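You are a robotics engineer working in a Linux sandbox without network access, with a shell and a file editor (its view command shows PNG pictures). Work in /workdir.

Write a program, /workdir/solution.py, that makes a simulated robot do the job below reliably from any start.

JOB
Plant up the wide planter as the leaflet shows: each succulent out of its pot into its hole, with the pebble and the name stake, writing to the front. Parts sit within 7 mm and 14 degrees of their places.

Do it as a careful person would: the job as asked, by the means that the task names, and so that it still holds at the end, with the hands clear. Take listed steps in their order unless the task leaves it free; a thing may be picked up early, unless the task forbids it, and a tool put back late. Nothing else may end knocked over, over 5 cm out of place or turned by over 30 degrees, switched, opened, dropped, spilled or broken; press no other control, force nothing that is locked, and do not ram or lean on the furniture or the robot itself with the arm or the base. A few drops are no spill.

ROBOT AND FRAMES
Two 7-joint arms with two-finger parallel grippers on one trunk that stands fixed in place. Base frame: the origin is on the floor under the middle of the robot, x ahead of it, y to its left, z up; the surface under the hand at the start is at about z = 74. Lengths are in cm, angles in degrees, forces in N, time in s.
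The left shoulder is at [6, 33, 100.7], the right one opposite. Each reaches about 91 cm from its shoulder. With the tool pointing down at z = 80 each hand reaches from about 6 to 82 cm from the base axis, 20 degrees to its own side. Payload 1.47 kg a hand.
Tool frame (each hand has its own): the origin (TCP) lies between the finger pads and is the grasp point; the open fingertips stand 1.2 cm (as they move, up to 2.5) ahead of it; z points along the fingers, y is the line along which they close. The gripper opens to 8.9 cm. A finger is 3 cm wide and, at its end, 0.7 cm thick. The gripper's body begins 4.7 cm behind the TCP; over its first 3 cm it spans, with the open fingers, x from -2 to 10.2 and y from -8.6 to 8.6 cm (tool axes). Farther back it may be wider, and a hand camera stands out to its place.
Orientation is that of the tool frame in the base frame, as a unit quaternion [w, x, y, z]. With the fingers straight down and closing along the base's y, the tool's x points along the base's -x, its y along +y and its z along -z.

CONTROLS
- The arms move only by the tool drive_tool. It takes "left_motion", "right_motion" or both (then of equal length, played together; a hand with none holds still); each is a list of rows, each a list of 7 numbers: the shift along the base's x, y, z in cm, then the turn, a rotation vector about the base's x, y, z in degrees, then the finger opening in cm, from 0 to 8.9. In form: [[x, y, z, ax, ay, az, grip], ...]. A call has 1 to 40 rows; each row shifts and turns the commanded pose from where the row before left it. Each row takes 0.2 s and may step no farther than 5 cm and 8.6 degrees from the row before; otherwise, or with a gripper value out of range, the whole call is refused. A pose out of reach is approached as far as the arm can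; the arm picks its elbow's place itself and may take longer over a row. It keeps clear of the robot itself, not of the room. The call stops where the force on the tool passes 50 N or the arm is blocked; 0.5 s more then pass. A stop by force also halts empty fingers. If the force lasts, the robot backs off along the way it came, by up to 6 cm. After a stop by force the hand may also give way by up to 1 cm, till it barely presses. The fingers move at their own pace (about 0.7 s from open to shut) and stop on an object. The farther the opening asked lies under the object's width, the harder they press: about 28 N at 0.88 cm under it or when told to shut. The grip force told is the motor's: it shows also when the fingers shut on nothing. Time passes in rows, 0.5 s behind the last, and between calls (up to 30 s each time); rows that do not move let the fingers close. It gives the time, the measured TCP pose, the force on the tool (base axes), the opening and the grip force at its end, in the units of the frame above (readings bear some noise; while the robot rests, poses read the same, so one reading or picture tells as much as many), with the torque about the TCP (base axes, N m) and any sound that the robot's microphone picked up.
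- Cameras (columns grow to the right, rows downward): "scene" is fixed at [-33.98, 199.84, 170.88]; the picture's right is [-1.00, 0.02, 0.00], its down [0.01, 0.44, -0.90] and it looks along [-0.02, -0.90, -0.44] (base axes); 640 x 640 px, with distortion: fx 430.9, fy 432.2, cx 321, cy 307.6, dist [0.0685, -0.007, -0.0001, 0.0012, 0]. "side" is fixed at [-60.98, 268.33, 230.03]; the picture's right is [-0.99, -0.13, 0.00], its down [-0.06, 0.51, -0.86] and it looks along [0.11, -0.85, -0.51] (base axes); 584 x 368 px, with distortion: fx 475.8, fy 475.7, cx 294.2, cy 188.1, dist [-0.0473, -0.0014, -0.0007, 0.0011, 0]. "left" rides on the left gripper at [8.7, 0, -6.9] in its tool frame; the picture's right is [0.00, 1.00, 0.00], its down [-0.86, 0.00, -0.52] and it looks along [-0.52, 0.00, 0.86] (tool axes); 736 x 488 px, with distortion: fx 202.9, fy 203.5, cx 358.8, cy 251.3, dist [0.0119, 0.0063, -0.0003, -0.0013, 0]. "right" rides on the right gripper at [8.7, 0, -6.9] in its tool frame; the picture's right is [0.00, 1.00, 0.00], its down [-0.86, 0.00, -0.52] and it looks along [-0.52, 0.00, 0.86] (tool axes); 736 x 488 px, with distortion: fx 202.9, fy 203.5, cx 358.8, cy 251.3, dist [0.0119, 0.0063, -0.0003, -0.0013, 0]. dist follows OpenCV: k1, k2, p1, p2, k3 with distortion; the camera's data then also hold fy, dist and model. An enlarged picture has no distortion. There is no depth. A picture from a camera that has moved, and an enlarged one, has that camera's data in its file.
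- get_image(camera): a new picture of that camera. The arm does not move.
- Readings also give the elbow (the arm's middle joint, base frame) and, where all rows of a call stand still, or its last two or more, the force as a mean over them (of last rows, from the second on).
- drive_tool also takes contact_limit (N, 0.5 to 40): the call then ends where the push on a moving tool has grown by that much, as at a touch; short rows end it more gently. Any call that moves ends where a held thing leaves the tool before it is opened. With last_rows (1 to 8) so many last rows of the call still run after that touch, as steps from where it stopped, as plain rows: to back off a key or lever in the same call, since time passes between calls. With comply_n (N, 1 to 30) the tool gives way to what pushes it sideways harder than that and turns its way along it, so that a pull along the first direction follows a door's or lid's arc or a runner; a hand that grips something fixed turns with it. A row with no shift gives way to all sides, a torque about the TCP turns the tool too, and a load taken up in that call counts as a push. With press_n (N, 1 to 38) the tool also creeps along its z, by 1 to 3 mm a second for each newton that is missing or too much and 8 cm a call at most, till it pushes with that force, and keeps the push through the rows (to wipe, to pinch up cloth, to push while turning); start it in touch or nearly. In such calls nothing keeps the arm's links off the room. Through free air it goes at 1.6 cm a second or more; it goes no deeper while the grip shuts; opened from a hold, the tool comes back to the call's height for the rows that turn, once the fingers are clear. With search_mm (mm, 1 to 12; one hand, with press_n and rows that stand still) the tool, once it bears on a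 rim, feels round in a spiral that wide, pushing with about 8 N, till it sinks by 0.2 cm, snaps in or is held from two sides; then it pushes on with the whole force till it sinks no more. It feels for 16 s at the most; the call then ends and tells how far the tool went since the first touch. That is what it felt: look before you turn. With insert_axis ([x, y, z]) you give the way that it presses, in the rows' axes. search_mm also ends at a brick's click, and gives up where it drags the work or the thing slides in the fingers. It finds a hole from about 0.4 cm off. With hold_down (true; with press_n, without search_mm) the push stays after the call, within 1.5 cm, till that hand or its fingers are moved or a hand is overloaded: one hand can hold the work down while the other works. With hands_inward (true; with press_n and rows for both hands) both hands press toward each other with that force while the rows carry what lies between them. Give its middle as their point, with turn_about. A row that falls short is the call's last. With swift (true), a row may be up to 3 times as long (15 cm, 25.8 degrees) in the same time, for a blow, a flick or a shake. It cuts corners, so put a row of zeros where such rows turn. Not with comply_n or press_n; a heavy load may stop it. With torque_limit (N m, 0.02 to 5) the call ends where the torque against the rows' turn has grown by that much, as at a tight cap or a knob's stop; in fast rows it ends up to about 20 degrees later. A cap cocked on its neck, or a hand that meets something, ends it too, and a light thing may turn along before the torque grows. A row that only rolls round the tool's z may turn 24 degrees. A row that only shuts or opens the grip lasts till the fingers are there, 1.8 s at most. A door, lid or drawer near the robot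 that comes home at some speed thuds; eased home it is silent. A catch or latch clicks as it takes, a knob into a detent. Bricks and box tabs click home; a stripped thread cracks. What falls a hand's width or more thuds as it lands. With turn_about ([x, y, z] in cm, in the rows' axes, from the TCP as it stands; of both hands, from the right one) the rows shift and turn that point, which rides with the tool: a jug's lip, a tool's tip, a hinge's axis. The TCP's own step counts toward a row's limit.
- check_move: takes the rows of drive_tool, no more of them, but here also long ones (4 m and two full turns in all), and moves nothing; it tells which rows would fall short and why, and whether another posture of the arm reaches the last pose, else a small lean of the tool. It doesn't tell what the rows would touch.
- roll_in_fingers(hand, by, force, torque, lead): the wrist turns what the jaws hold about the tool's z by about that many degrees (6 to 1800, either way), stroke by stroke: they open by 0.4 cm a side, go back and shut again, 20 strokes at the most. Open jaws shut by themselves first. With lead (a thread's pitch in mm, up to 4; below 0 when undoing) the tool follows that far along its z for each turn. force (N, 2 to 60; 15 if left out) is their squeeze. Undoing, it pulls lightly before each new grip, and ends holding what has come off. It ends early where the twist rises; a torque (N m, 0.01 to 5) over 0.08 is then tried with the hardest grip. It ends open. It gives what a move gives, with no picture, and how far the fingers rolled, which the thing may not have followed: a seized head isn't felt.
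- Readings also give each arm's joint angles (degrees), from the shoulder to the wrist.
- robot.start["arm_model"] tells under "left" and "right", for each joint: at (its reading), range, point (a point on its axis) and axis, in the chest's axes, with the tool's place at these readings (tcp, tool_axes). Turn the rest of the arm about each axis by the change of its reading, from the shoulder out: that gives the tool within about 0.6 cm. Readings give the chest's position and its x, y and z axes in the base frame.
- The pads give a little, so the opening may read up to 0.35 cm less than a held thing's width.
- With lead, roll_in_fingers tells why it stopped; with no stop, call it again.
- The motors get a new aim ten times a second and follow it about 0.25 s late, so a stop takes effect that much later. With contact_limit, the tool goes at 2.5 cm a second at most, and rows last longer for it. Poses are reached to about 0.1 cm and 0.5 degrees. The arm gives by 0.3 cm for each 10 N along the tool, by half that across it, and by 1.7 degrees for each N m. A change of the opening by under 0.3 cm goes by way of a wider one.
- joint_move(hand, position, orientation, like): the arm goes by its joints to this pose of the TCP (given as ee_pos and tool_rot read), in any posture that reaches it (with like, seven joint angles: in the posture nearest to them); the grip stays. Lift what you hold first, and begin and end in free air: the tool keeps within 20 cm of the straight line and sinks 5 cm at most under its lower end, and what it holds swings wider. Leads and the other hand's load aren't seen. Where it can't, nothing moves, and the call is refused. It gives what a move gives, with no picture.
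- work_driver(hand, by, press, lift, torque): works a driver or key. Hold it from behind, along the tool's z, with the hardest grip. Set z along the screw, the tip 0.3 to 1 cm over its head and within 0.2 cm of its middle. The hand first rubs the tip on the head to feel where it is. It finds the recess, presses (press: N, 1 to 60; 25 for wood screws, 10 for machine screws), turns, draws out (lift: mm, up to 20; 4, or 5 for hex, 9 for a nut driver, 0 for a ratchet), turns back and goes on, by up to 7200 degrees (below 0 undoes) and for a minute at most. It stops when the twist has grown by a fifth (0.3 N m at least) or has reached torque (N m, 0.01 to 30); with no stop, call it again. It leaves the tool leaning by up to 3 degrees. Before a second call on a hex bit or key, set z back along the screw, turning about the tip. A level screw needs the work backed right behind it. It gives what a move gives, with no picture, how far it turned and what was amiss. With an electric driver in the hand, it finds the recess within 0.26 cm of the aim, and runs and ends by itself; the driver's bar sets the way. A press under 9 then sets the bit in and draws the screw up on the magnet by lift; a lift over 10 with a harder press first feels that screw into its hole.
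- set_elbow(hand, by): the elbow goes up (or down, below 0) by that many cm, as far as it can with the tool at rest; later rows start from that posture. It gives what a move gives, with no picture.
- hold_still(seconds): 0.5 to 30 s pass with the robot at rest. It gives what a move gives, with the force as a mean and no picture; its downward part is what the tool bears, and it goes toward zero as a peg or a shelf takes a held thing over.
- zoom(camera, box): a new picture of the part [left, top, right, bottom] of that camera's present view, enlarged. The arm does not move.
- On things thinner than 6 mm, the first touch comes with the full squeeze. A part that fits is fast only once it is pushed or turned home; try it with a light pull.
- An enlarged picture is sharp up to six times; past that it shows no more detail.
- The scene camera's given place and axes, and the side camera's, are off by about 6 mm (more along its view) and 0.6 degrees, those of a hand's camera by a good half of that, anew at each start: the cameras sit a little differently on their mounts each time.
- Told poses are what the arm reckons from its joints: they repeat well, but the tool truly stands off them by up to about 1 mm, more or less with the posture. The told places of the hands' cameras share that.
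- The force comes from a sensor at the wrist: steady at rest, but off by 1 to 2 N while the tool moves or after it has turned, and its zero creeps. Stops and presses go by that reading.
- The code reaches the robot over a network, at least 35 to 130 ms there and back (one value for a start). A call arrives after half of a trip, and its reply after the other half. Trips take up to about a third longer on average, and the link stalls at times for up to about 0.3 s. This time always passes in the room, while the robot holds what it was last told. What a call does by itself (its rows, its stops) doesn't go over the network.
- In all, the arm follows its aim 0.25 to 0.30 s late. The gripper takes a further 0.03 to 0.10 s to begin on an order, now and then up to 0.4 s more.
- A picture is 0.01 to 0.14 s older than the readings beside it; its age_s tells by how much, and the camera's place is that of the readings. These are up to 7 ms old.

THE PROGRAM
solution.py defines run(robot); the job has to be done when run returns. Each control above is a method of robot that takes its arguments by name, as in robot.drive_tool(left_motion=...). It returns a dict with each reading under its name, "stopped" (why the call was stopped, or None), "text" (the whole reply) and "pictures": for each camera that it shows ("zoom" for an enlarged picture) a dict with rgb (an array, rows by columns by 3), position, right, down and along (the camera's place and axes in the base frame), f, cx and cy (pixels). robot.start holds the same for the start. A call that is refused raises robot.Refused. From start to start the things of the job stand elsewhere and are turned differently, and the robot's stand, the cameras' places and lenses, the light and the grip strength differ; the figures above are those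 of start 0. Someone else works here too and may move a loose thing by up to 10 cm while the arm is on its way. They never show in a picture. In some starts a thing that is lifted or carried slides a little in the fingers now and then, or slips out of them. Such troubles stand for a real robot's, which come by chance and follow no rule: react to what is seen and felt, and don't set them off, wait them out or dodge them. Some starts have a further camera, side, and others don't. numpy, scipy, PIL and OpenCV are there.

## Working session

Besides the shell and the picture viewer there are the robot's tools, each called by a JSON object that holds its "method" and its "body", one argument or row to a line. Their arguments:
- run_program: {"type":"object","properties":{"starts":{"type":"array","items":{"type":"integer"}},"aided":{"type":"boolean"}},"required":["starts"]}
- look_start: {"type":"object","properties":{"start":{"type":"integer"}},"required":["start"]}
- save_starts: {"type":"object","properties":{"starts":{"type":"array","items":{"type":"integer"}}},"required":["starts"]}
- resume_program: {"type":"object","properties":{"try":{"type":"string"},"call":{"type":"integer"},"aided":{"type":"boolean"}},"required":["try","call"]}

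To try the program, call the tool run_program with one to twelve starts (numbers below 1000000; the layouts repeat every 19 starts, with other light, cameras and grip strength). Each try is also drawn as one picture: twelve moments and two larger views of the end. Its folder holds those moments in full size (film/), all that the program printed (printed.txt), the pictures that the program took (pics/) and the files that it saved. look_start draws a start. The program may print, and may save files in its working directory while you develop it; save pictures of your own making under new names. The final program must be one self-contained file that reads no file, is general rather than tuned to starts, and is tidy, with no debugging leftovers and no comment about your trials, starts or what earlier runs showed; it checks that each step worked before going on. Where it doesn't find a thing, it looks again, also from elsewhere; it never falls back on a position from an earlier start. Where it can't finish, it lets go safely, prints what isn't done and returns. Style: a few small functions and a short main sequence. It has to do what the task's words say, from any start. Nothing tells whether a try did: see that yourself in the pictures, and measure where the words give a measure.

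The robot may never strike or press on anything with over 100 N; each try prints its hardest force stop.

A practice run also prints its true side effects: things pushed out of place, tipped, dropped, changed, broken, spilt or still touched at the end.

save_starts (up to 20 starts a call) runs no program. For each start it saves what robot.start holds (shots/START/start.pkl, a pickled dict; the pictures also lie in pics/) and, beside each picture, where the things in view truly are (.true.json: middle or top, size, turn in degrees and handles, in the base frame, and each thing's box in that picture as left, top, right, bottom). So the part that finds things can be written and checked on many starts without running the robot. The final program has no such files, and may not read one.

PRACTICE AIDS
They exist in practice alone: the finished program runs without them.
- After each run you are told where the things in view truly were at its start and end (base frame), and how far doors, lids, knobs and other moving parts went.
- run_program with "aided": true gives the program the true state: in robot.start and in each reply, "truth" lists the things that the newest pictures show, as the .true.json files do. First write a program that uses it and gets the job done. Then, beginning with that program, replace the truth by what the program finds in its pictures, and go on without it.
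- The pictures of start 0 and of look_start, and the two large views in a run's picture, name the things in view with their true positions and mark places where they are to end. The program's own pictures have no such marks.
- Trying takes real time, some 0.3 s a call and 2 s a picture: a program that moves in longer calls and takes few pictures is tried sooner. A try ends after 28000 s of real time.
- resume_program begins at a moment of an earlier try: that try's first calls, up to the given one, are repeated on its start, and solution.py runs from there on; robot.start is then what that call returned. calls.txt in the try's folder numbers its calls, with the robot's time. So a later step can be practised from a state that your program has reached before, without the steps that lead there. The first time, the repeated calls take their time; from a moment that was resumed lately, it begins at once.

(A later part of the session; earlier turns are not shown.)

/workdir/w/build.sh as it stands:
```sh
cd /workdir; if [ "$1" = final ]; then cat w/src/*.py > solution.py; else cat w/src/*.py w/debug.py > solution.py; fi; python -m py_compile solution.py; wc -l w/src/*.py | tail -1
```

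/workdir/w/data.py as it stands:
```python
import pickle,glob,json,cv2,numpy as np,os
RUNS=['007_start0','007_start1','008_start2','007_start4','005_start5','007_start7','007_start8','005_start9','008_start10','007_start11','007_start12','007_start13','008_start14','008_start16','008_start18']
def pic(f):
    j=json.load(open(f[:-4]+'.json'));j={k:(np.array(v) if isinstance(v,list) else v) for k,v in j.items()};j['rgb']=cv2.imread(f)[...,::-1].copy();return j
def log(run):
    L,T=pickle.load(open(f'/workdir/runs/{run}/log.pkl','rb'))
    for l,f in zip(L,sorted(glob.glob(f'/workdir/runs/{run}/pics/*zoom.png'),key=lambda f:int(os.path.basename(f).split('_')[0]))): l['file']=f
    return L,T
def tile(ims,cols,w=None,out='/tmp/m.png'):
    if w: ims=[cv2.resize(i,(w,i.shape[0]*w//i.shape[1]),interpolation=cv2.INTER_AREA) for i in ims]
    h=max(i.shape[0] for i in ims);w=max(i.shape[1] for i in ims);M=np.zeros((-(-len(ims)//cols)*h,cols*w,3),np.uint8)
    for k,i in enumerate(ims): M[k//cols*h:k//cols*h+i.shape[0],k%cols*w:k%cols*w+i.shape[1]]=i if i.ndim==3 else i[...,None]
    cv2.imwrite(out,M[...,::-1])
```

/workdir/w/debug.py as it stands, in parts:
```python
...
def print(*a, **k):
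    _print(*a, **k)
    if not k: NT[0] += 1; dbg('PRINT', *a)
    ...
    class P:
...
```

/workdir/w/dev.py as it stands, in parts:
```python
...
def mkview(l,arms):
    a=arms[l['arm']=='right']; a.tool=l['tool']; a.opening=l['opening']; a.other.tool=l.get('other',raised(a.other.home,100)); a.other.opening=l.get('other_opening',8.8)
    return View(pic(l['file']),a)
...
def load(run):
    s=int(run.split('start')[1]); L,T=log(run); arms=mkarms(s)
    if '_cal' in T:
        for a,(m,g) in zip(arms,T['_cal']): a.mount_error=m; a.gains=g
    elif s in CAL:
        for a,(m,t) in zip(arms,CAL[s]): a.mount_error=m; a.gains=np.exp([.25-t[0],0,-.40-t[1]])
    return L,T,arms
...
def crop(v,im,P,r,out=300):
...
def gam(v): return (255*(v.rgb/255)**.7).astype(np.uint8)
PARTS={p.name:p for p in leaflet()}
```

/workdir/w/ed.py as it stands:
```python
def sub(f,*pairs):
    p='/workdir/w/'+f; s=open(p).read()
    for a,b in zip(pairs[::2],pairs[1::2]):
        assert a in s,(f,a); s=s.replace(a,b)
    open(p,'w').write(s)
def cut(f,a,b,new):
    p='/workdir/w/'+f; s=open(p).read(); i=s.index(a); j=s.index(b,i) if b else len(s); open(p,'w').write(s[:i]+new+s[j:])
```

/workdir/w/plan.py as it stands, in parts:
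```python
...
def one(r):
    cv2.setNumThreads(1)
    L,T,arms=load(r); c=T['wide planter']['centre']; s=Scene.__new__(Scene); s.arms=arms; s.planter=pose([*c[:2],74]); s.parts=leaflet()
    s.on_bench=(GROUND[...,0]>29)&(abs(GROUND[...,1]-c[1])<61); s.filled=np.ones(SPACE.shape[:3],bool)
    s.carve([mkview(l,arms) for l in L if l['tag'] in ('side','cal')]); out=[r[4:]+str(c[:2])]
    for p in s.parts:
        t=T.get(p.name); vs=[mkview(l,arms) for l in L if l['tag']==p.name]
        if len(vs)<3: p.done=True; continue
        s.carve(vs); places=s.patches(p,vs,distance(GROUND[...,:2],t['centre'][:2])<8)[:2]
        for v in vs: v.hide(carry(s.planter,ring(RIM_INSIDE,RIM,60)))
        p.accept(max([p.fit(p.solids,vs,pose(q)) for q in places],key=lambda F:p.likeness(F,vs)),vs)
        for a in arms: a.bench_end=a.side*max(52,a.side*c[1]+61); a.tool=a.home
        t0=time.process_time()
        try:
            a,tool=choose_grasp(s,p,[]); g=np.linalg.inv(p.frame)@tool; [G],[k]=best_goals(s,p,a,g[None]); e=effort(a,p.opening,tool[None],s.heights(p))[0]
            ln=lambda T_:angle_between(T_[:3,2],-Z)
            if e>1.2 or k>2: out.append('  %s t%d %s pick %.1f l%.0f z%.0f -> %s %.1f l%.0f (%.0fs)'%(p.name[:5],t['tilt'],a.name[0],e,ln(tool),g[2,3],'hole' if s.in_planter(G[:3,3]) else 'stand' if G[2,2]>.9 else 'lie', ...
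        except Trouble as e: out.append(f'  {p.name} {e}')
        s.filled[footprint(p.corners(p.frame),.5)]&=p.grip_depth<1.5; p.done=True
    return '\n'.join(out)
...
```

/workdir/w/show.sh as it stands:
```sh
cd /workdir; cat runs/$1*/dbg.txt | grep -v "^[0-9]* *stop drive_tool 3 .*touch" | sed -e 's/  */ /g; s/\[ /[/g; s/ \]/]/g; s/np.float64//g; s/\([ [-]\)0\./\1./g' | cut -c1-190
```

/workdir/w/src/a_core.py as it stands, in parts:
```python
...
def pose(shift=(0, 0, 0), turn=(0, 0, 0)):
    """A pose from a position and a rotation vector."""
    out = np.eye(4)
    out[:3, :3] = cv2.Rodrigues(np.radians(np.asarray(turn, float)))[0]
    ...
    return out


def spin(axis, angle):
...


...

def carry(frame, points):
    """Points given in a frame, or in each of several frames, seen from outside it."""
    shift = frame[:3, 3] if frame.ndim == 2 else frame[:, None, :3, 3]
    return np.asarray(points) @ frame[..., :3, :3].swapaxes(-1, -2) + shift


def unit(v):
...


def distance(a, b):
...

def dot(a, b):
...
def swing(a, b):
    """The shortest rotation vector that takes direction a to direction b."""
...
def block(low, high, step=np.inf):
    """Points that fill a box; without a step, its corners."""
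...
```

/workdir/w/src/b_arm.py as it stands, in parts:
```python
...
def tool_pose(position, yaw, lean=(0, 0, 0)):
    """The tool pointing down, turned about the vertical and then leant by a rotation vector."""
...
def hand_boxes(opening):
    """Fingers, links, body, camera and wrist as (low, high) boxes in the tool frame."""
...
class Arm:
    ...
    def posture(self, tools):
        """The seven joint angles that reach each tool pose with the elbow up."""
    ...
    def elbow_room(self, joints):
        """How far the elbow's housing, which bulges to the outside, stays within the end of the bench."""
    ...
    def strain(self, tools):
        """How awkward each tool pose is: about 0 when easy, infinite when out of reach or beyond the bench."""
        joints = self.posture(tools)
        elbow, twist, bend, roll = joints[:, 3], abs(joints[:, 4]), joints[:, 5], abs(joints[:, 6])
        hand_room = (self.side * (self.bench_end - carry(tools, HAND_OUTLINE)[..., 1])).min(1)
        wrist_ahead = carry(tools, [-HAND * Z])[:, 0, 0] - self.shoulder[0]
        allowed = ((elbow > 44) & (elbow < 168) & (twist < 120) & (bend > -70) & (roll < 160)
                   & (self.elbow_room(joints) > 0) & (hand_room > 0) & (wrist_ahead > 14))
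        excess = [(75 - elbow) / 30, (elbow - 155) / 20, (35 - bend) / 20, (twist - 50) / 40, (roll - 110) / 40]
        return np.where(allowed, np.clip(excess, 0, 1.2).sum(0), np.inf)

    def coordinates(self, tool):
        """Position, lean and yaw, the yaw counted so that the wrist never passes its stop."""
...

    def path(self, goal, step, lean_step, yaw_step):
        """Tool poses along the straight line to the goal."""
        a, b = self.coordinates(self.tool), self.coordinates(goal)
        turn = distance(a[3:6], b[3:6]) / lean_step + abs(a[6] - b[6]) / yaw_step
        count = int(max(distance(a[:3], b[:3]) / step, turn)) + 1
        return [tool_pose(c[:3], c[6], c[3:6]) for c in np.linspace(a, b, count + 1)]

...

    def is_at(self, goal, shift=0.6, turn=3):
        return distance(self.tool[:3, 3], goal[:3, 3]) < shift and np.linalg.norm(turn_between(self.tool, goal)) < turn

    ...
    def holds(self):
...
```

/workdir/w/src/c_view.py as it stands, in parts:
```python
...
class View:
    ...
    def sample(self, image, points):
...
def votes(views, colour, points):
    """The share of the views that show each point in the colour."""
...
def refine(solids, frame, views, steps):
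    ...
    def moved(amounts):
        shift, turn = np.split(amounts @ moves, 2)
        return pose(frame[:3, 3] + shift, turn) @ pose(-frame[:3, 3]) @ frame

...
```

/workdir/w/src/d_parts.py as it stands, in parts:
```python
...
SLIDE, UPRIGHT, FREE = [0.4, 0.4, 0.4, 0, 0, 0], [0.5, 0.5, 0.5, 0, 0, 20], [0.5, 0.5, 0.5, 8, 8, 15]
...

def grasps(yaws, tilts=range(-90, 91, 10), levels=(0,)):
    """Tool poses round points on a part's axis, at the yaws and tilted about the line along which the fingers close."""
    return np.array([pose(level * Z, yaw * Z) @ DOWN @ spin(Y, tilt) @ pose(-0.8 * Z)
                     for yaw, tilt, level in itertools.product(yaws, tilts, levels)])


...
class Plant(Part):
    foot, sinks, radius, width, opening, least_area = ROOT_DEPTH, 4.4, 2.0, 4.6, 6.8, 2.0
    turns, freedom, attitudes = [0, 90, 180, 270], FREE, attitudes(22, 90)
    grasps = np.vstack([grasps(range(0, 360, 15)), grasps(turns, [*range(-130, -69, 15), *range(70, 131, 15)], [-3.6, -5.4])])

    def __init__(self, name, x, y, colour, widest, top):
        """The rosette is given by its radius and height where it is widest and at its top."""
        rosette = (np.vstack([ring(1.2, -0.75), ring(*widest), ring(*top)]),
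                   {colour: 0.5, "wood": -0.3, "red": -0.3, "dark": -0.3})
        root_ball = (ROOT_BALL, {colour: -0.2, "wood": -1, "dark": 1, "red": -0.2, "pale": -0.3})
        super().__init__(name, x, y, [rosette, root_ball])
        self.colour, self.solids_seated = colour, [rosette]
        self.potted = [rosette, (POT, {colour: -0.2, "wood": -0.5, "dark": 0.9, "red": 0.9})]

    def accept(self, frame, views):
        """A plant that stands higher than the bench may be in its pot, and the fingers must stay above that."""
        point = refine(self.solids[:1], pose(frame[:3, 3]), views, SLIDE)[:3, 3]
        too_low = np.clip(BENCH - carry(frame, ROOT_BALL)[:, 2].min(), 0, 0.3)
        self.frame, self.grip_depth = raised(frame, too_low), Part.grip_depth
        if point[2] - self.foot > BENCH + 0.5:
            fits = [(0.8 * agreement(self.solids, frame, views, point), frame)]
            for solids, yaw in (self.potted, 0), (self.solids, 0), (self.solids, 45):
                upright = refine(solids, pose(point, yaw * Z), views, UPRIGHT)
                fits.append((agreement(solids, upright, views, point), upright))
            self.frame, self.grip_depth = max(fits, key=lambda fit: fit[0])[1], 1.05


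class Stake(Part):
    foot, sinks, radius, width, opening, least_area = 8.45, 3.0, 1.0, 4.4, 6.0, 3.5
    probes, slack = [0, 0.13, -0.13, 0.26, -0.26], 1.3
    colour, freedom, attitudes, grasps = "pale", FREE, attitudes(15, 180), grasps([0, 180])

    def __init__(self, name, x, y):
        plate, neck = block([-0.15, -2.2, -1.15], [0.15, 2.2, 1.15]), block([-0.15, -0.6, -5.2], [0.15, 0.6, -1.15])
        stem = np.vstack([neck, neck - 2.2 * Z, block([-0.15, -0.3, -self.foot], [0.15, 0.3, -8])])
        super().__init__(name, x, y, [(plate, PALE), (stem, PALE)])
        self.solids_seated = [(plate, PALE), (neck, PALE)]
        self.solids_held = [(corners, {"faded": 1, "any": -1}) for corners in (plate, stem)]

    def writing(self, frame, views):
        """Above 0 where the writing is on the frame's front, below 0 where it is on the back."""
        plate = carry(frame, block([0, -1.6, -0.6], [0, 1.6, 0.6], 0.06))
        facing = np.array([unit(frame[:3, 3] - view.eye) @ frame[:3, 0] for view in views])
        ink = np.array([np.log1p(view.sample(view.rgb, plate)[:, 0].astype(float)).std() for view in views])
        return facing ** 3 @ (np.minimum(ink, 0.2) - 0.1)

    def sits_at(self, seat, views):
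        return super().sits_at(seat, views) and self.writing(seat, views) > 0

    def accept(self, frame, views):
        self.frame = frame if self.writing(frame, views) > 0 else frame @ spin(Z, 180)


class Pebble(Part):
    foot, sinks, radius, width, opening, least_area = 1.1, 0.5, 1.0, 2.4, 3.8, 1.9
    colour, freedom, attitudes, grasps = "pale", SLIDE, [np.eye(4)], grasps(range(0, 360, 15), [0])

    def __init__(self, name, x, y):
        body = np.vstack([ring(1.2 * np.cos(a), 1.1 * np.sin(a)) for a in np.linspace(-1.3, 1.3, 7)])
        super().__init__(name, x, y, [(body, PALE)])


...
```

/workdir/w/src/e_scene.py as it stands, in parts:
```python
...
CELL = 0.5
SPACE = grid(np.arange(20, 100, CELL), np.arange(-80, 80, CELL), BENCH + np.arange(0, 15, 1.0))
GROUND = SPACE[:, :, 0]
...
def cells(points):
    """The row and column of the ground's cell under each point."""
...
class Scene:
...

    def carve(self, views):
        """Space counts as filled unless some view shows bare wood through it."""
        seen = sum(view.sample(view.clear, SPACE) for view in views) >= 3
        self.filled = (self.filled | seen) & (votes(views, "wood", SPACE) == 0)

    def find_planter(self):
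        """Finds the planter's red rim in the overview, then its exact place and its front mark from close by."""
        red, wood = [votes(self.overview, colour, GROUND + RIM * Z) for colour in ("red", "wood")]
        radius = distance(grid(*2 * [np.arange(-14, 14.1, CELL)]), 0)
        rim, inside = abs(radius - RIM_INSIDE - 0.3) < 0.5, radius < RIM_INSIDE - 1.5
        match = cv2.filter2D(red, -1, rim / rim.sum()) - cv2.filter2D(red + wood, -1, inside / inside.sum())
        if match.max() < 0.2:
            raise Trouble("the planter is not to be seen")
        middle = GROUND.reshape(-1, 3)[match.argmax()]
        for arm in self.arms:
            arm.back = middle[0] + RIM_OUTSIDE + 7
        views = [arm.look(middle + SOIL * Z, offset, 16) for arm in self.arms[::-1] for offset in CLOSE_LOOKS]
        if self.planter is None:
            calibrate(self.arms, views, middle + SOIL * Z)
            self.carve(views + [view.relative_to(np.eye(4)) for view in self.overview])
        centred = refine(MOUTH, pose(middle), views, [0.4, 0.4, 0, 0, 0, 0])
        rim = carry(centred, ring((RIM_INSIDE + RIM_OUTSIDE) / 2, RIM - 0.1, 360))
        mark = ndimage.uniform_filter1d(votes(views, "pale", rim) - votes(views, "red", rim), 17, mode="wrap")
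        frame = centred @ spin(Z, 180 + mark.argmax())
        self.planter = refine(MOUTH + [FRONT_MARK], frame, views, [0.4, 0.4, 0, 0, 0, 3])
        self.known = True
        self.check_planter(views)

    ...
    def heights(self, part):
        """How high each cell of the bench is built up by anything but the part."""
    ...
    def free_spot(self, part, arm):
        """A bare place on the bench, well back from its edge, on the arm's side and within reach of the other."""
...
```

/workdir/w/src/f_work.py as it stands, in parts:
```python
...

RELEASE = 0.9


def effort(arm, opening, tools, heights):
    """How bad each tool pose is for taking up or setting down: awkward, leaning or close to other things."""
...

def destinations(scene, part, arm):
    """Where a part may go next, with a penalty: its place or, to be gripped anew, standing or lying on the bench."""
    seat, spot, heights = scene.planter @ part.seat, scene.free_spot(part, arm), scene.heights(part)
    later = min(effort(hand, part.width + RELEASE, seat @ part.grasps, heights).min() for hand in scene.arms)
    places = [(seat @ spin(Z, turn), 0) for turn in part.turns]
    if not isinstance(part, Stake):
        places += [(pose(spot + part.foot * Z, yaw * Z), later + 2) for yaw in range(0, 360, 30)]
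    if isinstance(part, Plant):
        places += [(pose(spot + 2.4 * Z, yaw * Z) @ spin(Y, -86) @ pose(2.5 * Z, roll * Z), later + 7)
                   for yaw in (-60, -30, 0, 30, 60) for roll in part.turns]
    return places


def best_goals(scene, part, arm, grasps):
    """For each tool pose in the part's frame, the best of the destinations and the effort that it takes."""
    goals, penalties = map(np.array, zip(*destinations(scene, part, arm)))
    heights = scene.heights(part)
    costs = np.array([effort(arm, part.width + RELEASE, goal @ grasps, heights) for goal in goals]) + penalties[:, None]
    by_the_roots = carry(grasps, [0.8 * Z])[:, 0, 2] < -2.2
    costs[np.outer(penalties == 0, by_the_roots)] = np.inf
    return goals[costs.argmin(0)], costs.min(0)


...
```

```bash
cd /workdir; sh w/show.sh 018 | sed 's/\([0-9]\)\.\([] ]\)/\1\2/g'
```

```text
1 grasp right [55 -29.5 84.4 -. -30 . 180] [2.11]
1 swing_to True [54.99 -29.49 91.97] err .05 .3 [-1 -6 5 146 -8 11 11] [5 -6 -. 146 . 11 5]
1 move True [54.89 -29.53 86.4] err .07 .4 [-4 2 5 147 -23 1 23] [5 2 . 148 . . 5]
1 move True [54.96 -29.51 84.44] err .06 .2 [2 6 -4 146 -38 -2 36] [5 6 . 148 . -4 5]
1 gripped 4.39
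1 goal [69.8 8.5 87.1 -.5 -30.1 . 180] [1.32]
1 move True [54.94 -29.48 96.91] err .1 .1 [-2 -12 6 142 -4 20 8] [4 -12 -. 142 -7 21 10]
1 swing_to True [62.39 -10.44 97] err .07 .2 [24 10 . 114 -25 30 43] [24 10 . 114 -25 30 43]
1 swing_to True [69.77 8.53 97.1] err .08 .1 [36 44 2 62 -25 52 49] [37 44 . 62 -23 52 48]
1 move True [69.84 8.42 90.67] err .07 .1 [36 47 . 68 -27 44 53] [37 47 . 68 -26 44 53]
1 move False [69.86 8.4 90.16] err 3.61 .2 [37 47 . 68 -27 43 53] [37 49 . 70 -29 40 55]
1 move True [69.72 8.5 90.58] err .12 .2 [37 47 . 68 -27 44 53] [37 47 . 68 -26 44 53]
1 move True [70 8.48 90.75] err .12 .3 [37 47 . 67 -27 44 52] [37 47 . 68 -26 44 52]
1 move False [70.01 8.48 87.16] err .62 .3 [37 49 -1 69 -28 40 55] [37 50 . 69 -28 40 55]
1 insert True [.21 .01 .01] [.9 .2 .7]
1 move True [69.96 8.38 91.99] err .11 .0 [37 46 . 67 -26 45 52] [37 46 . 67 -26 45 52]
1 swing_to True [51.48 -15.29 98.89] err .05 .2 [24 -7 -. 125 -8 48 28] [23 -7 -. 125 -8 48 28]
1 swing_to True [32.98 -39.01 105.66] err .06 .1 [-12 -40 -. 137 -. 84 -12] [-13 -40 -. 136 -. 84 -13]
1 real 53 cpu 1 {'joint_move': (9, array([21., 22])), 'zoom': (1, array([1., .])), 'drive_tool': (6, array([11., 9])), 'drive_toolc': (6, array([19., 16]))}
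1 elbow {'joint_move': ((-53.7), 0, array([59., -21., -31., 116., -11., 82., -149])), 'q3': 30.7, 'drive_tool': ((-51.3), 1, array([24., -30., 1., 149., -20., 36., 74]))}
1 grasp right [65.9 -30.2 84.1 1 -60 . 181] [4.5]
1 swing_to True [65.9 -30.24 92.04] err .06 .2 [7 19 -3 138 4 -38 -1] [4 19 . 139 . -38 1]
1 move True [65.84 -30.22 86.02] err .04 .3 [6 30 -2 136 3 -47 1] [4 30 . 136 . -47 1]
1 move True [65.82 -30.17 84.11] err .08 .4 [6 34 -2 135 2 -49 1] [4 34 . 135 . -49 1]
1 gripped 4.41
1 goal [79.5 8.5 86.8 .1 -59.7 . 179.8] [4.93]
1 move True [65.81 -30.2 96.94] err .07 .1 [7 11 -3 139 5 -29 -2] [4 11 . 139 -. -29 2]
1 swing_to True [72.67 -10.85 97.06] err .1 .2 [34 34 -1 96 82 -28 -62] [33 34 . 96 81 -28 -61]
1 REFUSED joint_move it found no way there; nothing moved
1 move True [79.43 8.52 96.92] err .09 .1 [66 80 -77 58 53 26 25] [33 55 . 56 -65 31 80]
1 swing_to True [79.43 8.52 96.92] err .09 .1 [66 80 -77 58 53 26 25] [33 55 . 56 -65 31 80]
1 move True [79.4 8.56 90.29] err .07 .1 [66 86 -76 58 56 22 27] [33 60 . 56 -73 29 89]
1 move False [79.44 8.59 89.84] err 3.62 .1 [66 87 -76 57 56 22 27] [33 64 . 55 -77 29 94]
1 move True [79.45 8.56 90.32] err .03 .1 [66 86 -76 58 56 22 27] [33 60 . 56 -73 29 89]
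1 move True [79.59 8.49 90.29] err .06 .1 [66 86 -76 57 56 22 27] [33 60 . 56 -73 29 89]
1 move False [79.59 8.48 89.84] err 3.62 .1 [66 87 -76 57 56 22 28] [33 64 . 54 -77 29 94]
1 move True [79.55 8.63 90.34] err .1 .1 [66 86 -76 57 55 22 27] [33 60 . 56 -73 29 89]
1 move True [79.37 8.49 90.33] err .07 .1 [66 86 -75 58 55 22 27] [33 60 . 57 -74 29 90]
1 move False [79.4 8.47 89.83] err 3.61 .2 [66 86 -75 58 55 22 27] [33 64 . 55 -78 29 95]
1 move True [79.31 8.6 90.33] err .06 .3 [66 86 -74 58 55 21 26] [33 60 . 57 -74 29 90]
1 move True [79.68 8.5 90.27] err .08 .1 [65 86 -75 57 55 22 28] [33 61 . 55 -73 29 89]
1 move False [79.73 8.47 86.83] err .61 .2 [64 89 -74 56 54 20 30] [33 65 . 54 -77 29 93]
1 insert True [.27 -.07 .01] [.2 .2 .9]
1 move True [79.71 8.47 92.08] err .08 .0 [65 84 -74 57 53 23 28] [33 59 . 56 -71 30 87]
1 swing_to True [64.1 -7.34 96.63] err .04 .2 [26 14 -1 114 -46 22 64] [25 14 . 114 -46 22 64]
1 swing_to True [48.54 -23.15 101.14] err .05 .3 [14 -22 . 138 -7 45 19] [15 -21 -. 137 -7 45 19]
1 swing_to True [32.97 -39 105.74] err .05 .4 [-12 -40 -. 137 -. 83 -12] [-13 -40 -. 136 -. 84 -13]
1 real 63 cpu 1 {'joint_move': (9, array([21., 22])), 'zoom': (1, array([1., .])), 'drive_tool': (9, array([16., 13])), 'drive_toolc': (10, array([23., 21]))}
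1 elbow {'joint_move': ((-55.7), 0, array([62., -25., -35., 124., -14., 77., -147])), 'q3': 76.6, 'drive_tool': ((-51.2), 1, array([24., -30., 1., 149., -20., 36., 74]))}
1 grasp right [65 -49.5 84.4 -. -30 . 180] [2.02]
1 swing_to True [64.93 -49.41 91.99] err .09 .3 [-16 15 -. 118 24 20 -37] [-16 15 . 118 24 20 -36]
1 move True [64.95 -49.61 86.39] err .11 .5 [-19 21 4 119 30 12 -43] [-19 21 . 121 -. 10 -17]
1 move True [65 -49.43 84.33] err .1 .4 [-19 24 5 119 31 10 -44] [-19 24 . 121 -. 7 -17]
1 gripped 4.4
1 goal [79.9 -11.4 87.1 .1 -29.7 . 180.2] [1.36]
1 move True [64.98 -49.42 97] err .03 .0 [-15 10 -2 115 19 28 -32] [-17 11 . 115 18 28 -31]
1 swing_to True [72.37 -30.49 97] err .09 .3 [2 19 . 103 -2 28 4] [2 19 . 103 -2 28 4]
1 swing_to True [79.83 -11.48 96.99] err .1 .2 [20 42 -3 66 -10 44 24] [18 42 . 66 -13 44 25]
1 move True [79.93 -11.4 90.69] err .14 .3 [19 46 -1 71 -14 36 27] [18 46 . 72 -15 35 28]
1 move False [79.94 -11.37 90.07] err 3.6 .2 [19 46 -2 72 -14 34 28] [18 49 . 73 -17 31 30]
1 move True [79.81 -11.4 90.53] err .07 .2 [19 46 -1 72 -14 35 28] [18 46 . 72 -15 35 28]
1 move True [80.03 -11.44 90.66] err .1 .5 [18 46 -1 71 -13 35 26] [18 46 . 71 -15 36 28]
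1 move False [80.07 -11.47 87.07] err .61 .2 [19 49 -2 72 -14 32 28] [18 49 . 73 -17 31 30]
1 insert True [.21 -.04 .] [1.5 .5 1.1]
1 move True [80 -11.48 92] err .04 .0 [19 45 -1 70 -13 38 26] [18 45 . 69 -14 38 27]
1 swing_to True [56.49 -25.31 98.86] err .07 .2 [8 -3 1 122 -3 47 11] [10 -3 -. 121 -3 47 12]
1 swing_to True [33.01 -39.04 105.74] err .05 .1 [-12 -40 -. 136 -. 84 -12] [-13 -40 -. 136 -. 84 -13]
1 real 58 cpu 1 {'joint_move': (11, array([24., 25])), 'zoom': (1, array([2., .])), 'drive_tool': (6, array([11., 9])), 'drive_toolc': (6, array([20., 17]))}
1 elbow {'joint_move': ((-51.0), 1, array([-16., 15., -., 118., 24., 20., -37])), 'q3': 5.4, 'drive_tool': ((-52.8), 1, array([-20., 24., 5., 119., 31., 10., -45]))}
```

```bash
cd /workdir/w; python - <<'E'
from ed import *
cut('src/b_arm.py','    def path(self, goal','    def is_at','''    def path(self, goal, step, lean_step, yaw_step, least=0):
        """Tool poses along the straight line to the goal."""
        a, b = self.coordinates(self.tool), self.coordinates(goal)
        turn = distance(a[3:6], b[3:6]) / lean_step + abs(a[6] - b[6]) / yaw_step
        count = int(max(distance(a[:3], b[:3]) / step, turn, least)) + 1
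        return np.array([tool_pose(c[:3], c[6], c[3:6]) for c in np.linspace(a, b, count + 1)])

    def untwisted(self, tool):
        """The nearest tool pose that leans only toward the shoulder or away from it."""
        sideways, along = unit(np.cross(Z, tool[:3, 3] - self.shoulder)), tool[:3, 2]
        return turned(tool, swing(along, along - dot(along, sideways) * sideways))

    def route(self, goal):
        """Waypoints to the goal, bowed forward as far as it takes to keep the elbow off a side wall."""
        twist = abs(self.posture(goal)[0, 4] - self.joints[4])
        options = []
        for bow in range(0, 25, 4):
            tools = self.path(goal, 12 if bow else 22 if self.holds() else 32, 30 if bow else 60, 240, twist / 80)
            tools[:, 0, 3] += bow * np.sin(np.linspace(0, np.pi, len(tools)))
            waypoints = [*map(self.untwisted, tools[1:-1]), goal]
            joints = self.posture([self.tool, *waypoints])
            room = self.elbow_room(np.linspace(joints[:-1], joints[1:], 8)).min()
            options.append((min(room, -0.5) - 0.02 * bow, waypoints))
        return max(options, key=lambda option: option[0])[1]

''')
sub('src/a_core.py','''def carry(frame''','''def turned(frame, turn):
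    """A frame turned about its own origin by a rotation vector in base axes."""
    return pose(frame[:3, 3], turn) @ pose(-frame[:3, 3]) @ frame


def carry(frame''')
sub('src/c_view.py','return pose(frame[:3, 3] + shift, turn) @ pose(-frame[:3, 3]) @ frame','return pose(shift) @ turned(frame, turn)')
sub('src/d_parts.py','[0, 0.13, -0.13, 0.26, -0.26]','[0, 0.2, -0.2, 0.4, -0.4]')
E
time OMP_NUM_THREADS=1 python plan.py
```

```text
start0[59.5, -6.5]
  name  t3 r pick 1.8 l8 z1 -> hole 1.2 l10 (0s)
  river t0 r pick 2.5 l0 z2 -> hole 2.6 l0 (0s)
  pink  t85 r pick 0.8 l7 z0 -> lie 7.8 l4 (1s)
start1[59.5, 3.5]
  dwarf t86 r pick 0.4 l8 z0 -> lie 7.5 l6 (1s)
  river t0 r pick 0.0 l0 z2 -> hole 2.2 l0 (0s)
  pink  t82 l pick 3.3 l33 z1 -> stand 4.8 l50 (1s)
start2[59.5, 3.5]
  purpl t86 l pick 0.4 l5 z-5 -> lie 7.5 l1 (1s)
  river t0 r pick 0.1 l0 z2 -> hole 2.3 l0 (0s)
start4[64.5, -1.5]
  name  t3 r pick 1.9 l27 z1 -> hole 1.2 l30 (0s)
  river t0 r pick 1.0 l0 z2 -> hole 2.2 l0 (0s)
start5[59.5, 8.5]
  dwarf t86 r pick 11.7 l15 z-3 -> lie 7.7 l16 (1s)
  golde t18 l pick 1.3 l13 z1 -> hole 0.5 l10 (2s)
  name  t3 r pick 1.9 l27 z1 -> hole 1.3 l30 (0s)
  river t0 r pick 0.5 l0 z2 -> hole 2.6 l0 (0s)
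  pink  t82 r pick 0.1 l8 z0 -> lie 7.7 l4 (1s)
start7[59.5, 3.5]
  dwarf t19 l pick 4.6 l19 z1 -> hole 0.2 l0 (2s)
  river t0 r pick 0.1 l0 z2 -> hole 2.3 l0 (0s)
start8[64.5, -6.5]
  purpl t0 l pick 0.0 l1 z1 -> stand 2.2 l0 (1s)
  blue  t86 r pick 0.4 l6 z-5 -> lie 7.7 l1 (0s)
  dwarf t86 r pick 0.0 l3 z0 -> lie 7.4 l4 (1s)
  golde t86 l pick 1.3 l28 z0 -> stand 5.1 l60 (1s)
  river t0 r pick 2.6 l0 z2 -> hole 2.3 l0 (0s)
start9[69.5, -11.5]
  white t0 l pick 0.2 l10 z1 -> stand 2.2 l10 (1s)
  golde t85 r pick 0.9 l3 z-5 -> lie 7.5 l1 (1s)
  name  t3 r pick 1.8 l27 z1 -> hole 1.4 l30 (0s)
  river t0 r pick 2.2 l0 z2 -> hole 2.2 l0 (0s)
  coppe t0 l pick 1.3 l30 z1 -> hole 1.0 l30 (1s)
  pink  t80 r pick 1.7 l17 z0 -> lie 7.7 l4 (1s)
start10[59.5, -6.5]
  river t0 r pick 1.1 l0 z2 -> hole 2.6 l0 (0s)
start11[64.5, -6.5]
  dwarf t18 r pick 1.2 l18 z1 -> hole 1.1 l0 (1s)
  golde t32 r pick 4.2 l13 z1 -> hole 1.3 l30 (1s)
  river t0 r pick 0.8 l0 z2 -> hole 4.1 l0 (0s)
start12[69.5, -1.5]
  blue  t0 r pick 0.8 l30 z2 -> hole 2.2 l30 (1s)
  name  t3 r pick 2.6 l37 z1 -> hole 2.2 l40 (0s)
  river t0 r pick 1.0 l0 z2 -> hole 2.3 l0 (0s)
start13[59.5, 8.5]
  purpl t84 l pick 0.1 l1 z-5 -> lie 7.5 l1 (1s)
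  name  t3 r pick 1.9 l27 z1 -> hole 1.3 l30 (0s)
  river t0 r pick 1.8 l0 z2 -> hole 1.5 l0 (0s)
  coppe t0 l pick 2.8 l11 z1 -> hole 1.6 l10 (1s)
  pink  t80 l pick 1.6 l41 z1 -> stand 4.4 l40 (1s)
start14[69.5, -6.5]
  purpl t0 l pick 0.4 l10 z1 -> stand 2.5 l10 (1s)
  dwarf t0 r pick 2.1 l22 z1 -> hole 1.6 l20 (1s)
  name  t3 r pick 1.8 l27 z1 -> hole 1.5 l30 (0s)
  river t0 r pick 1.7 l0 z2 -> hole 3.3 l0 (0s)
start16[64.5, 3.5]
  name  t3 r pick 1.9 l27 z1 -> hole 1.6 l30 (0s)
  river t0 r pick 0.1 l0 z2 -> hole 2.3 l0 (0s)
  pink  t85 r pick 1.0 l10 z0 -> lie 7.8 l4 (1s)
start18[59.5, -6.5]
  river t0 r pick 10.2 l0 z2 -> hole 2.2 l0 (0s)
real	3m46.001s
user	6m47.658s
sys	0m16.759s
```

```bash
cd /workdir/w; cat > t.py <<'E'
from dev import *
ims=[]
for r,n in (('005_start5','dwarf aloe'),('008_start18','river pebble'),('007_start7','dwarf aloe'),('007_start11','golden sedum')):
    L,T,arms=load(r); vs=[mkview(l,arms) for l in L if l['tag']==n][:4]
    ims+=[crop(v,gam(v),T[n]['centre'],11,300) for v in vs]
    while len(ims)%4: ims.append(ims[0]*0)
    print(r,T[n],[ (k,t['centre']) for k,t in T.items() if k[0]!='_' and k!=n and distance(t['centre'],T[n]['centre'])<13])
tile(ims,4)
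E
python t.py
```

```text
005_start5 {'name': 'dwarf aloe', 'centre': [49.9, 22.5, 76.2], 'size': [4.9, 4.3, 9.2], 'yaw': -107.0, 'tilt': 86, 'foot_top_z': [73.3, 79.0]} [('dwarf aloe nursery pot', [55.3, 31.9, 77.8])]
008_start18 {'name': 'river pebble', 'centre': [55.0, -38.0, 76.0], 'size': [2.4, 2.4, 2.2], 'yaw': -90.0, 'tilt': 0, 'foot_top_z': [74.9, 77.1]} [('golden sedum', [63.0, -46.3, 79.1]), ('name stake', [55.2, -44.5, 79.7]), ('golden sedum nursery pot', [55.0, -29.5, 77.8]), ('pink echeveria nursery pot', [64.0, -29.5, 77.8]), ('three-pot board', [59.5, -36.5, 75.7]), ('blue chalk senecio nursery pot', [64.0, -38.5, 77.8])]
007_start7 {'name': 'dwarf aloe', 'centre': [52.9, 19.2, 78.9], 'size': [4.9, 4.3, 9.2], 'yaw': -12.0, 'tilt': 19, 'foot_top_z': [73.9, 83.9]} [('dwarf aloe nursery pot', [55.0, 26.5, 77.8])]
007_start11 {'name': 'golden sedum', 'centre': [60.6, -22.4, 78.6], 'size': [4.6, 4.5, 8.4], 'yaw': 1.0, 'tilt': 32, 'foot_top_z': [73.8, 83.3]} [('golden sedum nursery pot', [60.0, -29.5, 77.8]), ('pink echeveria nursery pot', [69.0, -29.5, 77.8])]
```

View /tmp/m.png

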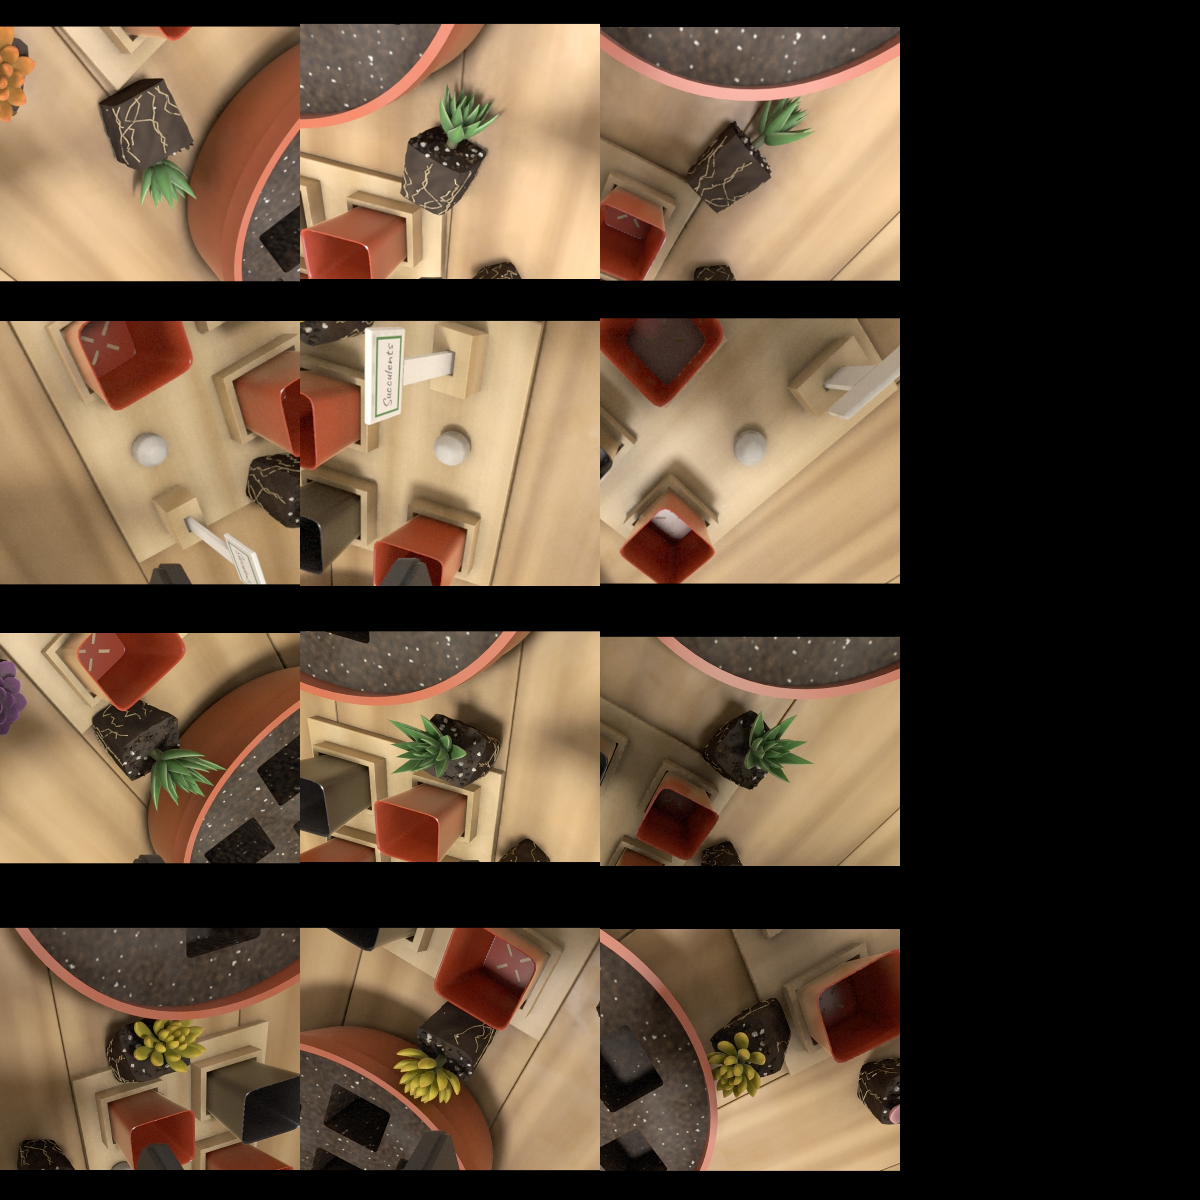

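```bash
cd /workdir/w; python - <<'E'
from ed import *
sub('src/d_parts.py','''def grasps(yaws, tilts=range(-90, 91, 10), levels=(0,)):''','''def grasps(yaws, tilts=range(-90, 91, 10), levels=(0,), back=0.8):''','pose(-0.8 * Z)','pose(-back * Z)',
'[-3.6, -5.4])])','[-3.6, -5.4], 1.6)])',
'''    colour, freedom, attitudes, grasps = "pale", SLIDE, [np.eye(4)], grasps(range(0, 360, 15), [0])''',
'''    colour, turns, freedom, attitudes = "pale", range(0, 360, 15), SLIDE, [np.eye(4)]
    grasps = grasps(turns, [0])''')
sub('src/b_arm.py','(35 - bend) / 20,','(30 - abs(bend)) / 25, -bend / 100,')
sub('plan.py',"            if e>1.2","            if e>3: pickle.dump((s.heights(p),tool,p.frame,p.name),open(f'/tmp/h_{r[4:]}_{p.name[:4]}.pkl','wb'))\n            if e>1.2")
E
rm -f /tmp/h_*; OMP_NUM_THREADS=1 python plan.py 005_start5 008_start18 007_start7 007_start11
cat > vh.py <<'E'
from dev import *
def hm(H,tool,F,name,R=14,k=10):
    p=PARTS[name]; c=cells(F[:3,3]); n=int(R/CELL); h=H[c[0]-n:c[0]+n,c[1]-n:c[1]+n].astype(float)
    im=cv2.resize(cv2.applyColorMap(((h-74)*22).clip(0,255).astype(np.uint8),cv2.COLORMAP_TURBO)[...,::-1],None,fx=k*.6,fy=k*.6,interpolation=0)
    o=GROUND[c[0]-n,c[1]-n,:2]-CELL/2; px=lambda P:(((P[:,:2]-o)/CELL*k*.6)[:,::-1]).astype(np.int32).copy()
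    for lo,hi in hand_boxes(p.opening)[:12]: cv2.polylines(im,[cv2.convexHull(px(carry(tool,block(lo,hi))))],True,(255,255,255))
    for s,_ in p.solids: cv2.polylines(im,[cv2.convexHull(px(carry(F,s)))],True,(255,0,255))
    return im
if __name__=='__main__': tile([hm(*pickle.load(open(f,'rb'))) for f in sorted(glob.glob('/tmp/h_*'))],4); print(sorted(glob.glob('/tmp/h_*')))
E
python vh.py
```

```text
start5[59.5, 8.5]
  dwarf t86 l pick 10.8 l15 z-3 -> lie 7.4 l16 (2s)
  golde t18 l pick 1.3 l13 z1 -> hole 0.5 l10 (2s)
  name  t3 r pick 1.8 l27 z1 -> hole 1.3 l30 (0s)
  pink  t82 r pick 0.0 l3 z-3 -> lie 7.7 l1 (1s)
start18[59.5, -6.5]
  river t0 r pick 7.9 l0 z2 -> hole 1.5 l0 (1s)
start7[59.5, 3.5]
  dwarf t19 l pick 4.6 l19 z1 -> hole 0.2 l0 (3s)
start11[64.5, -6.5]
  dwarf t18 r pick 1.2 l18 z1 -> hole 1.1 l0 (2s)
  golde t32 r pick 4.1 l13 z1 -> hole 1.3 l30 (2s)
['/tmp/h_start11_gold.pkl', '/tmp/h_start18_rive.pkl', '/tmp/h_start5_dwar.pkl', '/tmp/h_start7_dwar.pkl']
```

View /tmp/m.png

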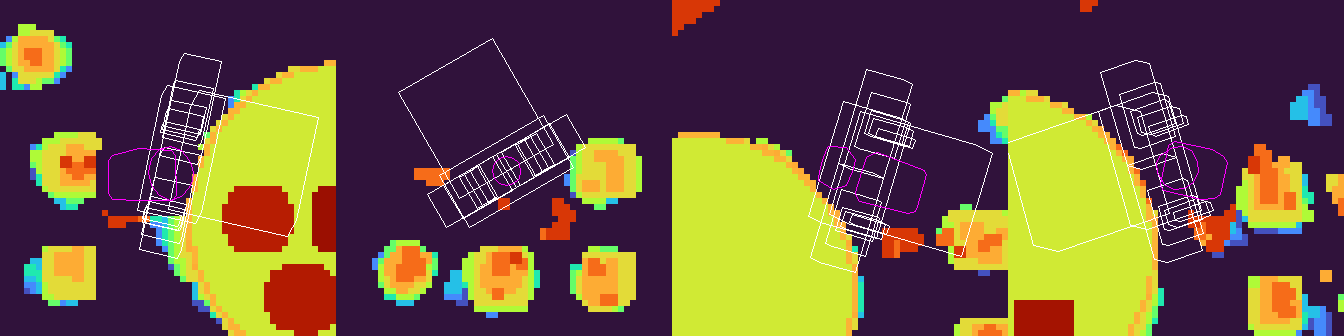

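```bash
cd /workdir/w; python - <<'E'
from ed import *
cut('src/e_scene.py','    def carve(self','    def find_planter','''    def carve(self, views):
        """Space counts as filled unless some view shows bare wood through it or it would float; the thin stake is added."""
        seen = sum(view.sample(view.clear, SPACE) for view in views) >= 3
        self.filled = (self.filled | seen) & (votes(views, "wood", SPACE) == 0)
        for level in range(5, SPACE.shape[2]):
            self.filled[..., level] &= self.filled[..., level - 2:level].any(2)
        self.filled |= ndimage.binary_dilation(seen & (votes(views, "pale", SPACE) > 0.55))

''')
cut('src/f_work.py','def destinations','def best_goals','''def destinations(scene, part, arm):
    """Where a part may go next, with the effort left from there: its place, or the bench to be gripped anew."""
    seat, spot, heights = scene.planter @ part.seat, scene.free_spot(part, arm), scene.heights(part)

    def easiest(tools):
        return min(effort(hand, part.width + RELEASE, tools, heights).min() for hand in scene.arms)

    later = easiest(seat @ part.grasps) + REGRIP
    places = [(seat @ spin(Z, turn), 0) for turn in part.turns]
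    for yaw in range(0, 360, 30):
        if not isinstance(part, Stake):
            places.append((pose(spot + part.foot * Z, yaw * Z), later))
        if isinstance(part, Plant):
            lying = pose(spot + 2.4 * Z, yaw * Z) @ spin(Y, -86) @ pose(2.5 * Z)
            standing_up = REGRIP + 2 + easiest(lying @ grasps([0, 180], [-45, 45]))
            places += [(lying @ spin(Z, turn), later + standing_up) for turn in part.turns]
    return places


''')
sub('src/f_work.py','RELEASE = 0.9\n','RELEASE = 0.9\nREGRIP = 3\n')
E
rm -f /tmp/h_*; time OMP_NUM_THREADS=1 python plan.py; python vh.py
```

```text
start0[59.5, -6.5]
  pink  t85 r pick 2.7 l30 z0 -> hole 6.0 l60 (3s)
start1[59.5, 3.5]
  dwarf t86 r pick 4.2 l57 z1 -> hole 1.5 l30 (3s)
  pink  t82 r pick 2.1 l19 z0 -> hole 5.4 l60 (3s)
start2[59.5, 3.5]
  purpl t86 l pick 0.3 l12 z0 -> hole 5.1 l70 (2s)
start4[64.5, -1.5]
  name  t3 r pick 1.6 l27 z1 -> hole 1.1 l30 (0s)
  river t0 r pick 2.1 l0 z2 -> hole 1.5 l0 (1s)
start5[59.5, 8.5]
  dwarf t86 l pick 0.3 l3 z-5 -> lie 9.6 l1 (3s)
  golde t18 l pick 1.3 l13 z1 -> hole 0.5 l10 (4s)
  name  t3 r pick 1.8 l27 z1 -> hole 1.3 l30 (0s)
  river t0 r pick 2.0 l0 z2 -> hole 1.5 l0 (1s)
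  pink  t82 r pick 0.3 l3 z-3 -> lie 10.0 l1 (2s)
start7[59.5, 3.5]
start8[64.5, -6.5]
  blue  t86 r pick 0.4 l6 z-5 -> lie 10.4 l1 (1s)
  dwarf t86 r pick 3.7 l57 z1 -> hole 2.5 l30 (3s)
  golde t86 l pick 2.6 l48 z1 -> hole 1.7 l40 (2s)
start9[69.5, -11.5]
  white t0 l pick 0.2 l10 z1 -> stand 3.2 l10 (2s)
  golde t85 r pick 5.3 l45 z1 -> hole 2.1 l40 (1s)
  name  t3 r pick 1.3 l27 z1 -> hole 1.2 l30 (0s)
  coppe t0 l pick 1.3 l30 z1 -> hole 1.0 l30 (1s)
  pink  t80 r pick 2.3 l41 z1 -> hole 3.7 l40 (1s)
start10[59.5, -6.5]
start11[64.5, -6.5]
  golde t32 r pick 2.4 l13 z1 -> hole 1.3 l30 (3s)
start12[69.5, -1.5]
  blue  t0 r pick 1.2 l30 z2 -> hole 1.3 l30 (2s)
  name  t3 r pick 2.3 l37 z1 -> hole 1.9 l40 (0s)
  river t0 r pick 2.8 l0 z2 -> hole 1.5 l0 (1s)
start13[59.5, 8.5]
  purpl t84 l pick 0.0 l1 z-5 -> lie 9.8 l1 (2s)
  name  t3 r pick 1.8 l27 z1 -> hole 1.3 l30 (0s)
  river t0 r pick 6.4 l0 z2 -> hole 1.5 l0 (1s)
  coppe t0 l pick 2.7 l11 z1 -> hole 0.3 l10 (2s)
  pink  t80 l pick 1.0 l31 z1 -> hole 4.4 l50 (2s)
start14[69.5, -6.5]
  purpl t0 l pick 0.1 l1 z1 -> stand 3.4 l0 (2s)
  name  t3 r pick 1.3 l27 z1 -> hole 1.5 l30 (0s)
  river t0 r pick 1.3 l0 z2 -> hole 1.5 l0 (1s)
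start16[64.5, 3.5]
  name  t3 r pick 1.7 l27 z1 -> hole 1.6 l30 (0s)
  pink  t85 r pick 2.6 l37 z1 -> hole 4.6 l50 (2s)
start18[59.5, -6.5]
['/tmp/h_start13_rive.pkl', '/tmp/h_start1_dwar.pkl', '/tmp/h_start8_dwar.pkl', '/tmp/h_start9_gold.pkl']
real	6m50.510s
user	12m14.408s
sys	0m29.703s
```

```bash
cd /workdir; sh w/show.sh 013 | grep -E "slid|goal|grasp"; sh w/build.sh
```

```text
18 grasp left [54. 33.2 81.5 -22.3 -18.9 . 128.2] [1.35]
23 grasp left [54.4 32.7 81.5 31.2 -4.1 . 263.5] [1.26]
28 grasp left [46.6 36.9 81.5 -9.2 24.5 . 203.] [.57]
33 grasp right [46.4 36.1 81.6 30. -5.5 . 259.4] [1.65]
37 slid [-.07 -.12 -.13] [. -1. -1.] 4.87
37 goal [70.4 -9.8 83.8 -16. -25.8 . 149.4] [.75]
44 grasp right [70. -56. 77.5 -14.5 -3.3 . 287.9] [.33]
50 grasp left [40.1 .3 77.5 21.1 11.2 -. 122.2] [.86]
54 slid [-.03 -.04 .16] [3. -1. 2.] 4.33
54 goal [70.8 -1.8 83.6 -61.2 -4.7 . 91.3] [4.59]
61 grasp left [69.7 26.3 83.6 18.7 -7.1 . 249.4] [.33]
65 slid [-.19 .2 .08] [-1. -1. -2.] 4.28
65 goal [64.3 -13.5 84.8 -6.1 -18.3 . 163.5] [1.23]
72 grasp right [44. 12.5 77.4 9. -24. . 200.1] [1.55]
76 slid [-.11 .05 -.09] [. . 1.] 4.16
76 goal [39.4 .9 81.2 -51.9 -31. . 301.1] [3.27]
80 grasp right [40.1 -.2 81.4 .1 .2 -. 165.4] [.]
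84 slid [.39 -.25 -.44] [-3. -2. -.] 4.72
84 goal [39.4 .8 81.2 -3. -2.2 . 224.2] [.11]
88 grasp right [39. 1.2 81.5 -6.2 -8.1 . 146.8] [.09]
92 slid [.42 .15 -.32] [3. -. .] 4.56
92 goal [64.2 -6.1 83.4 9.1 -2.5 . 240.4] [1.86]
99 grasp left [45.5 -30.9 77.5 -11.4 -32.8 . -15.3] [1.31]
103 slid [-.13 -.37 .39] [2. -. 2.] 4.6
103 goal [64.7 1.9 84. -49.6 -.8 . 93.7] [3.81]
114 grasp right [60.1 -44.3 84.4 -.5 -16.9 . 179.4] [.83]
118 slid [.5 .98 -.46] [49. -30. -13.] 4.41
 1035 total
```

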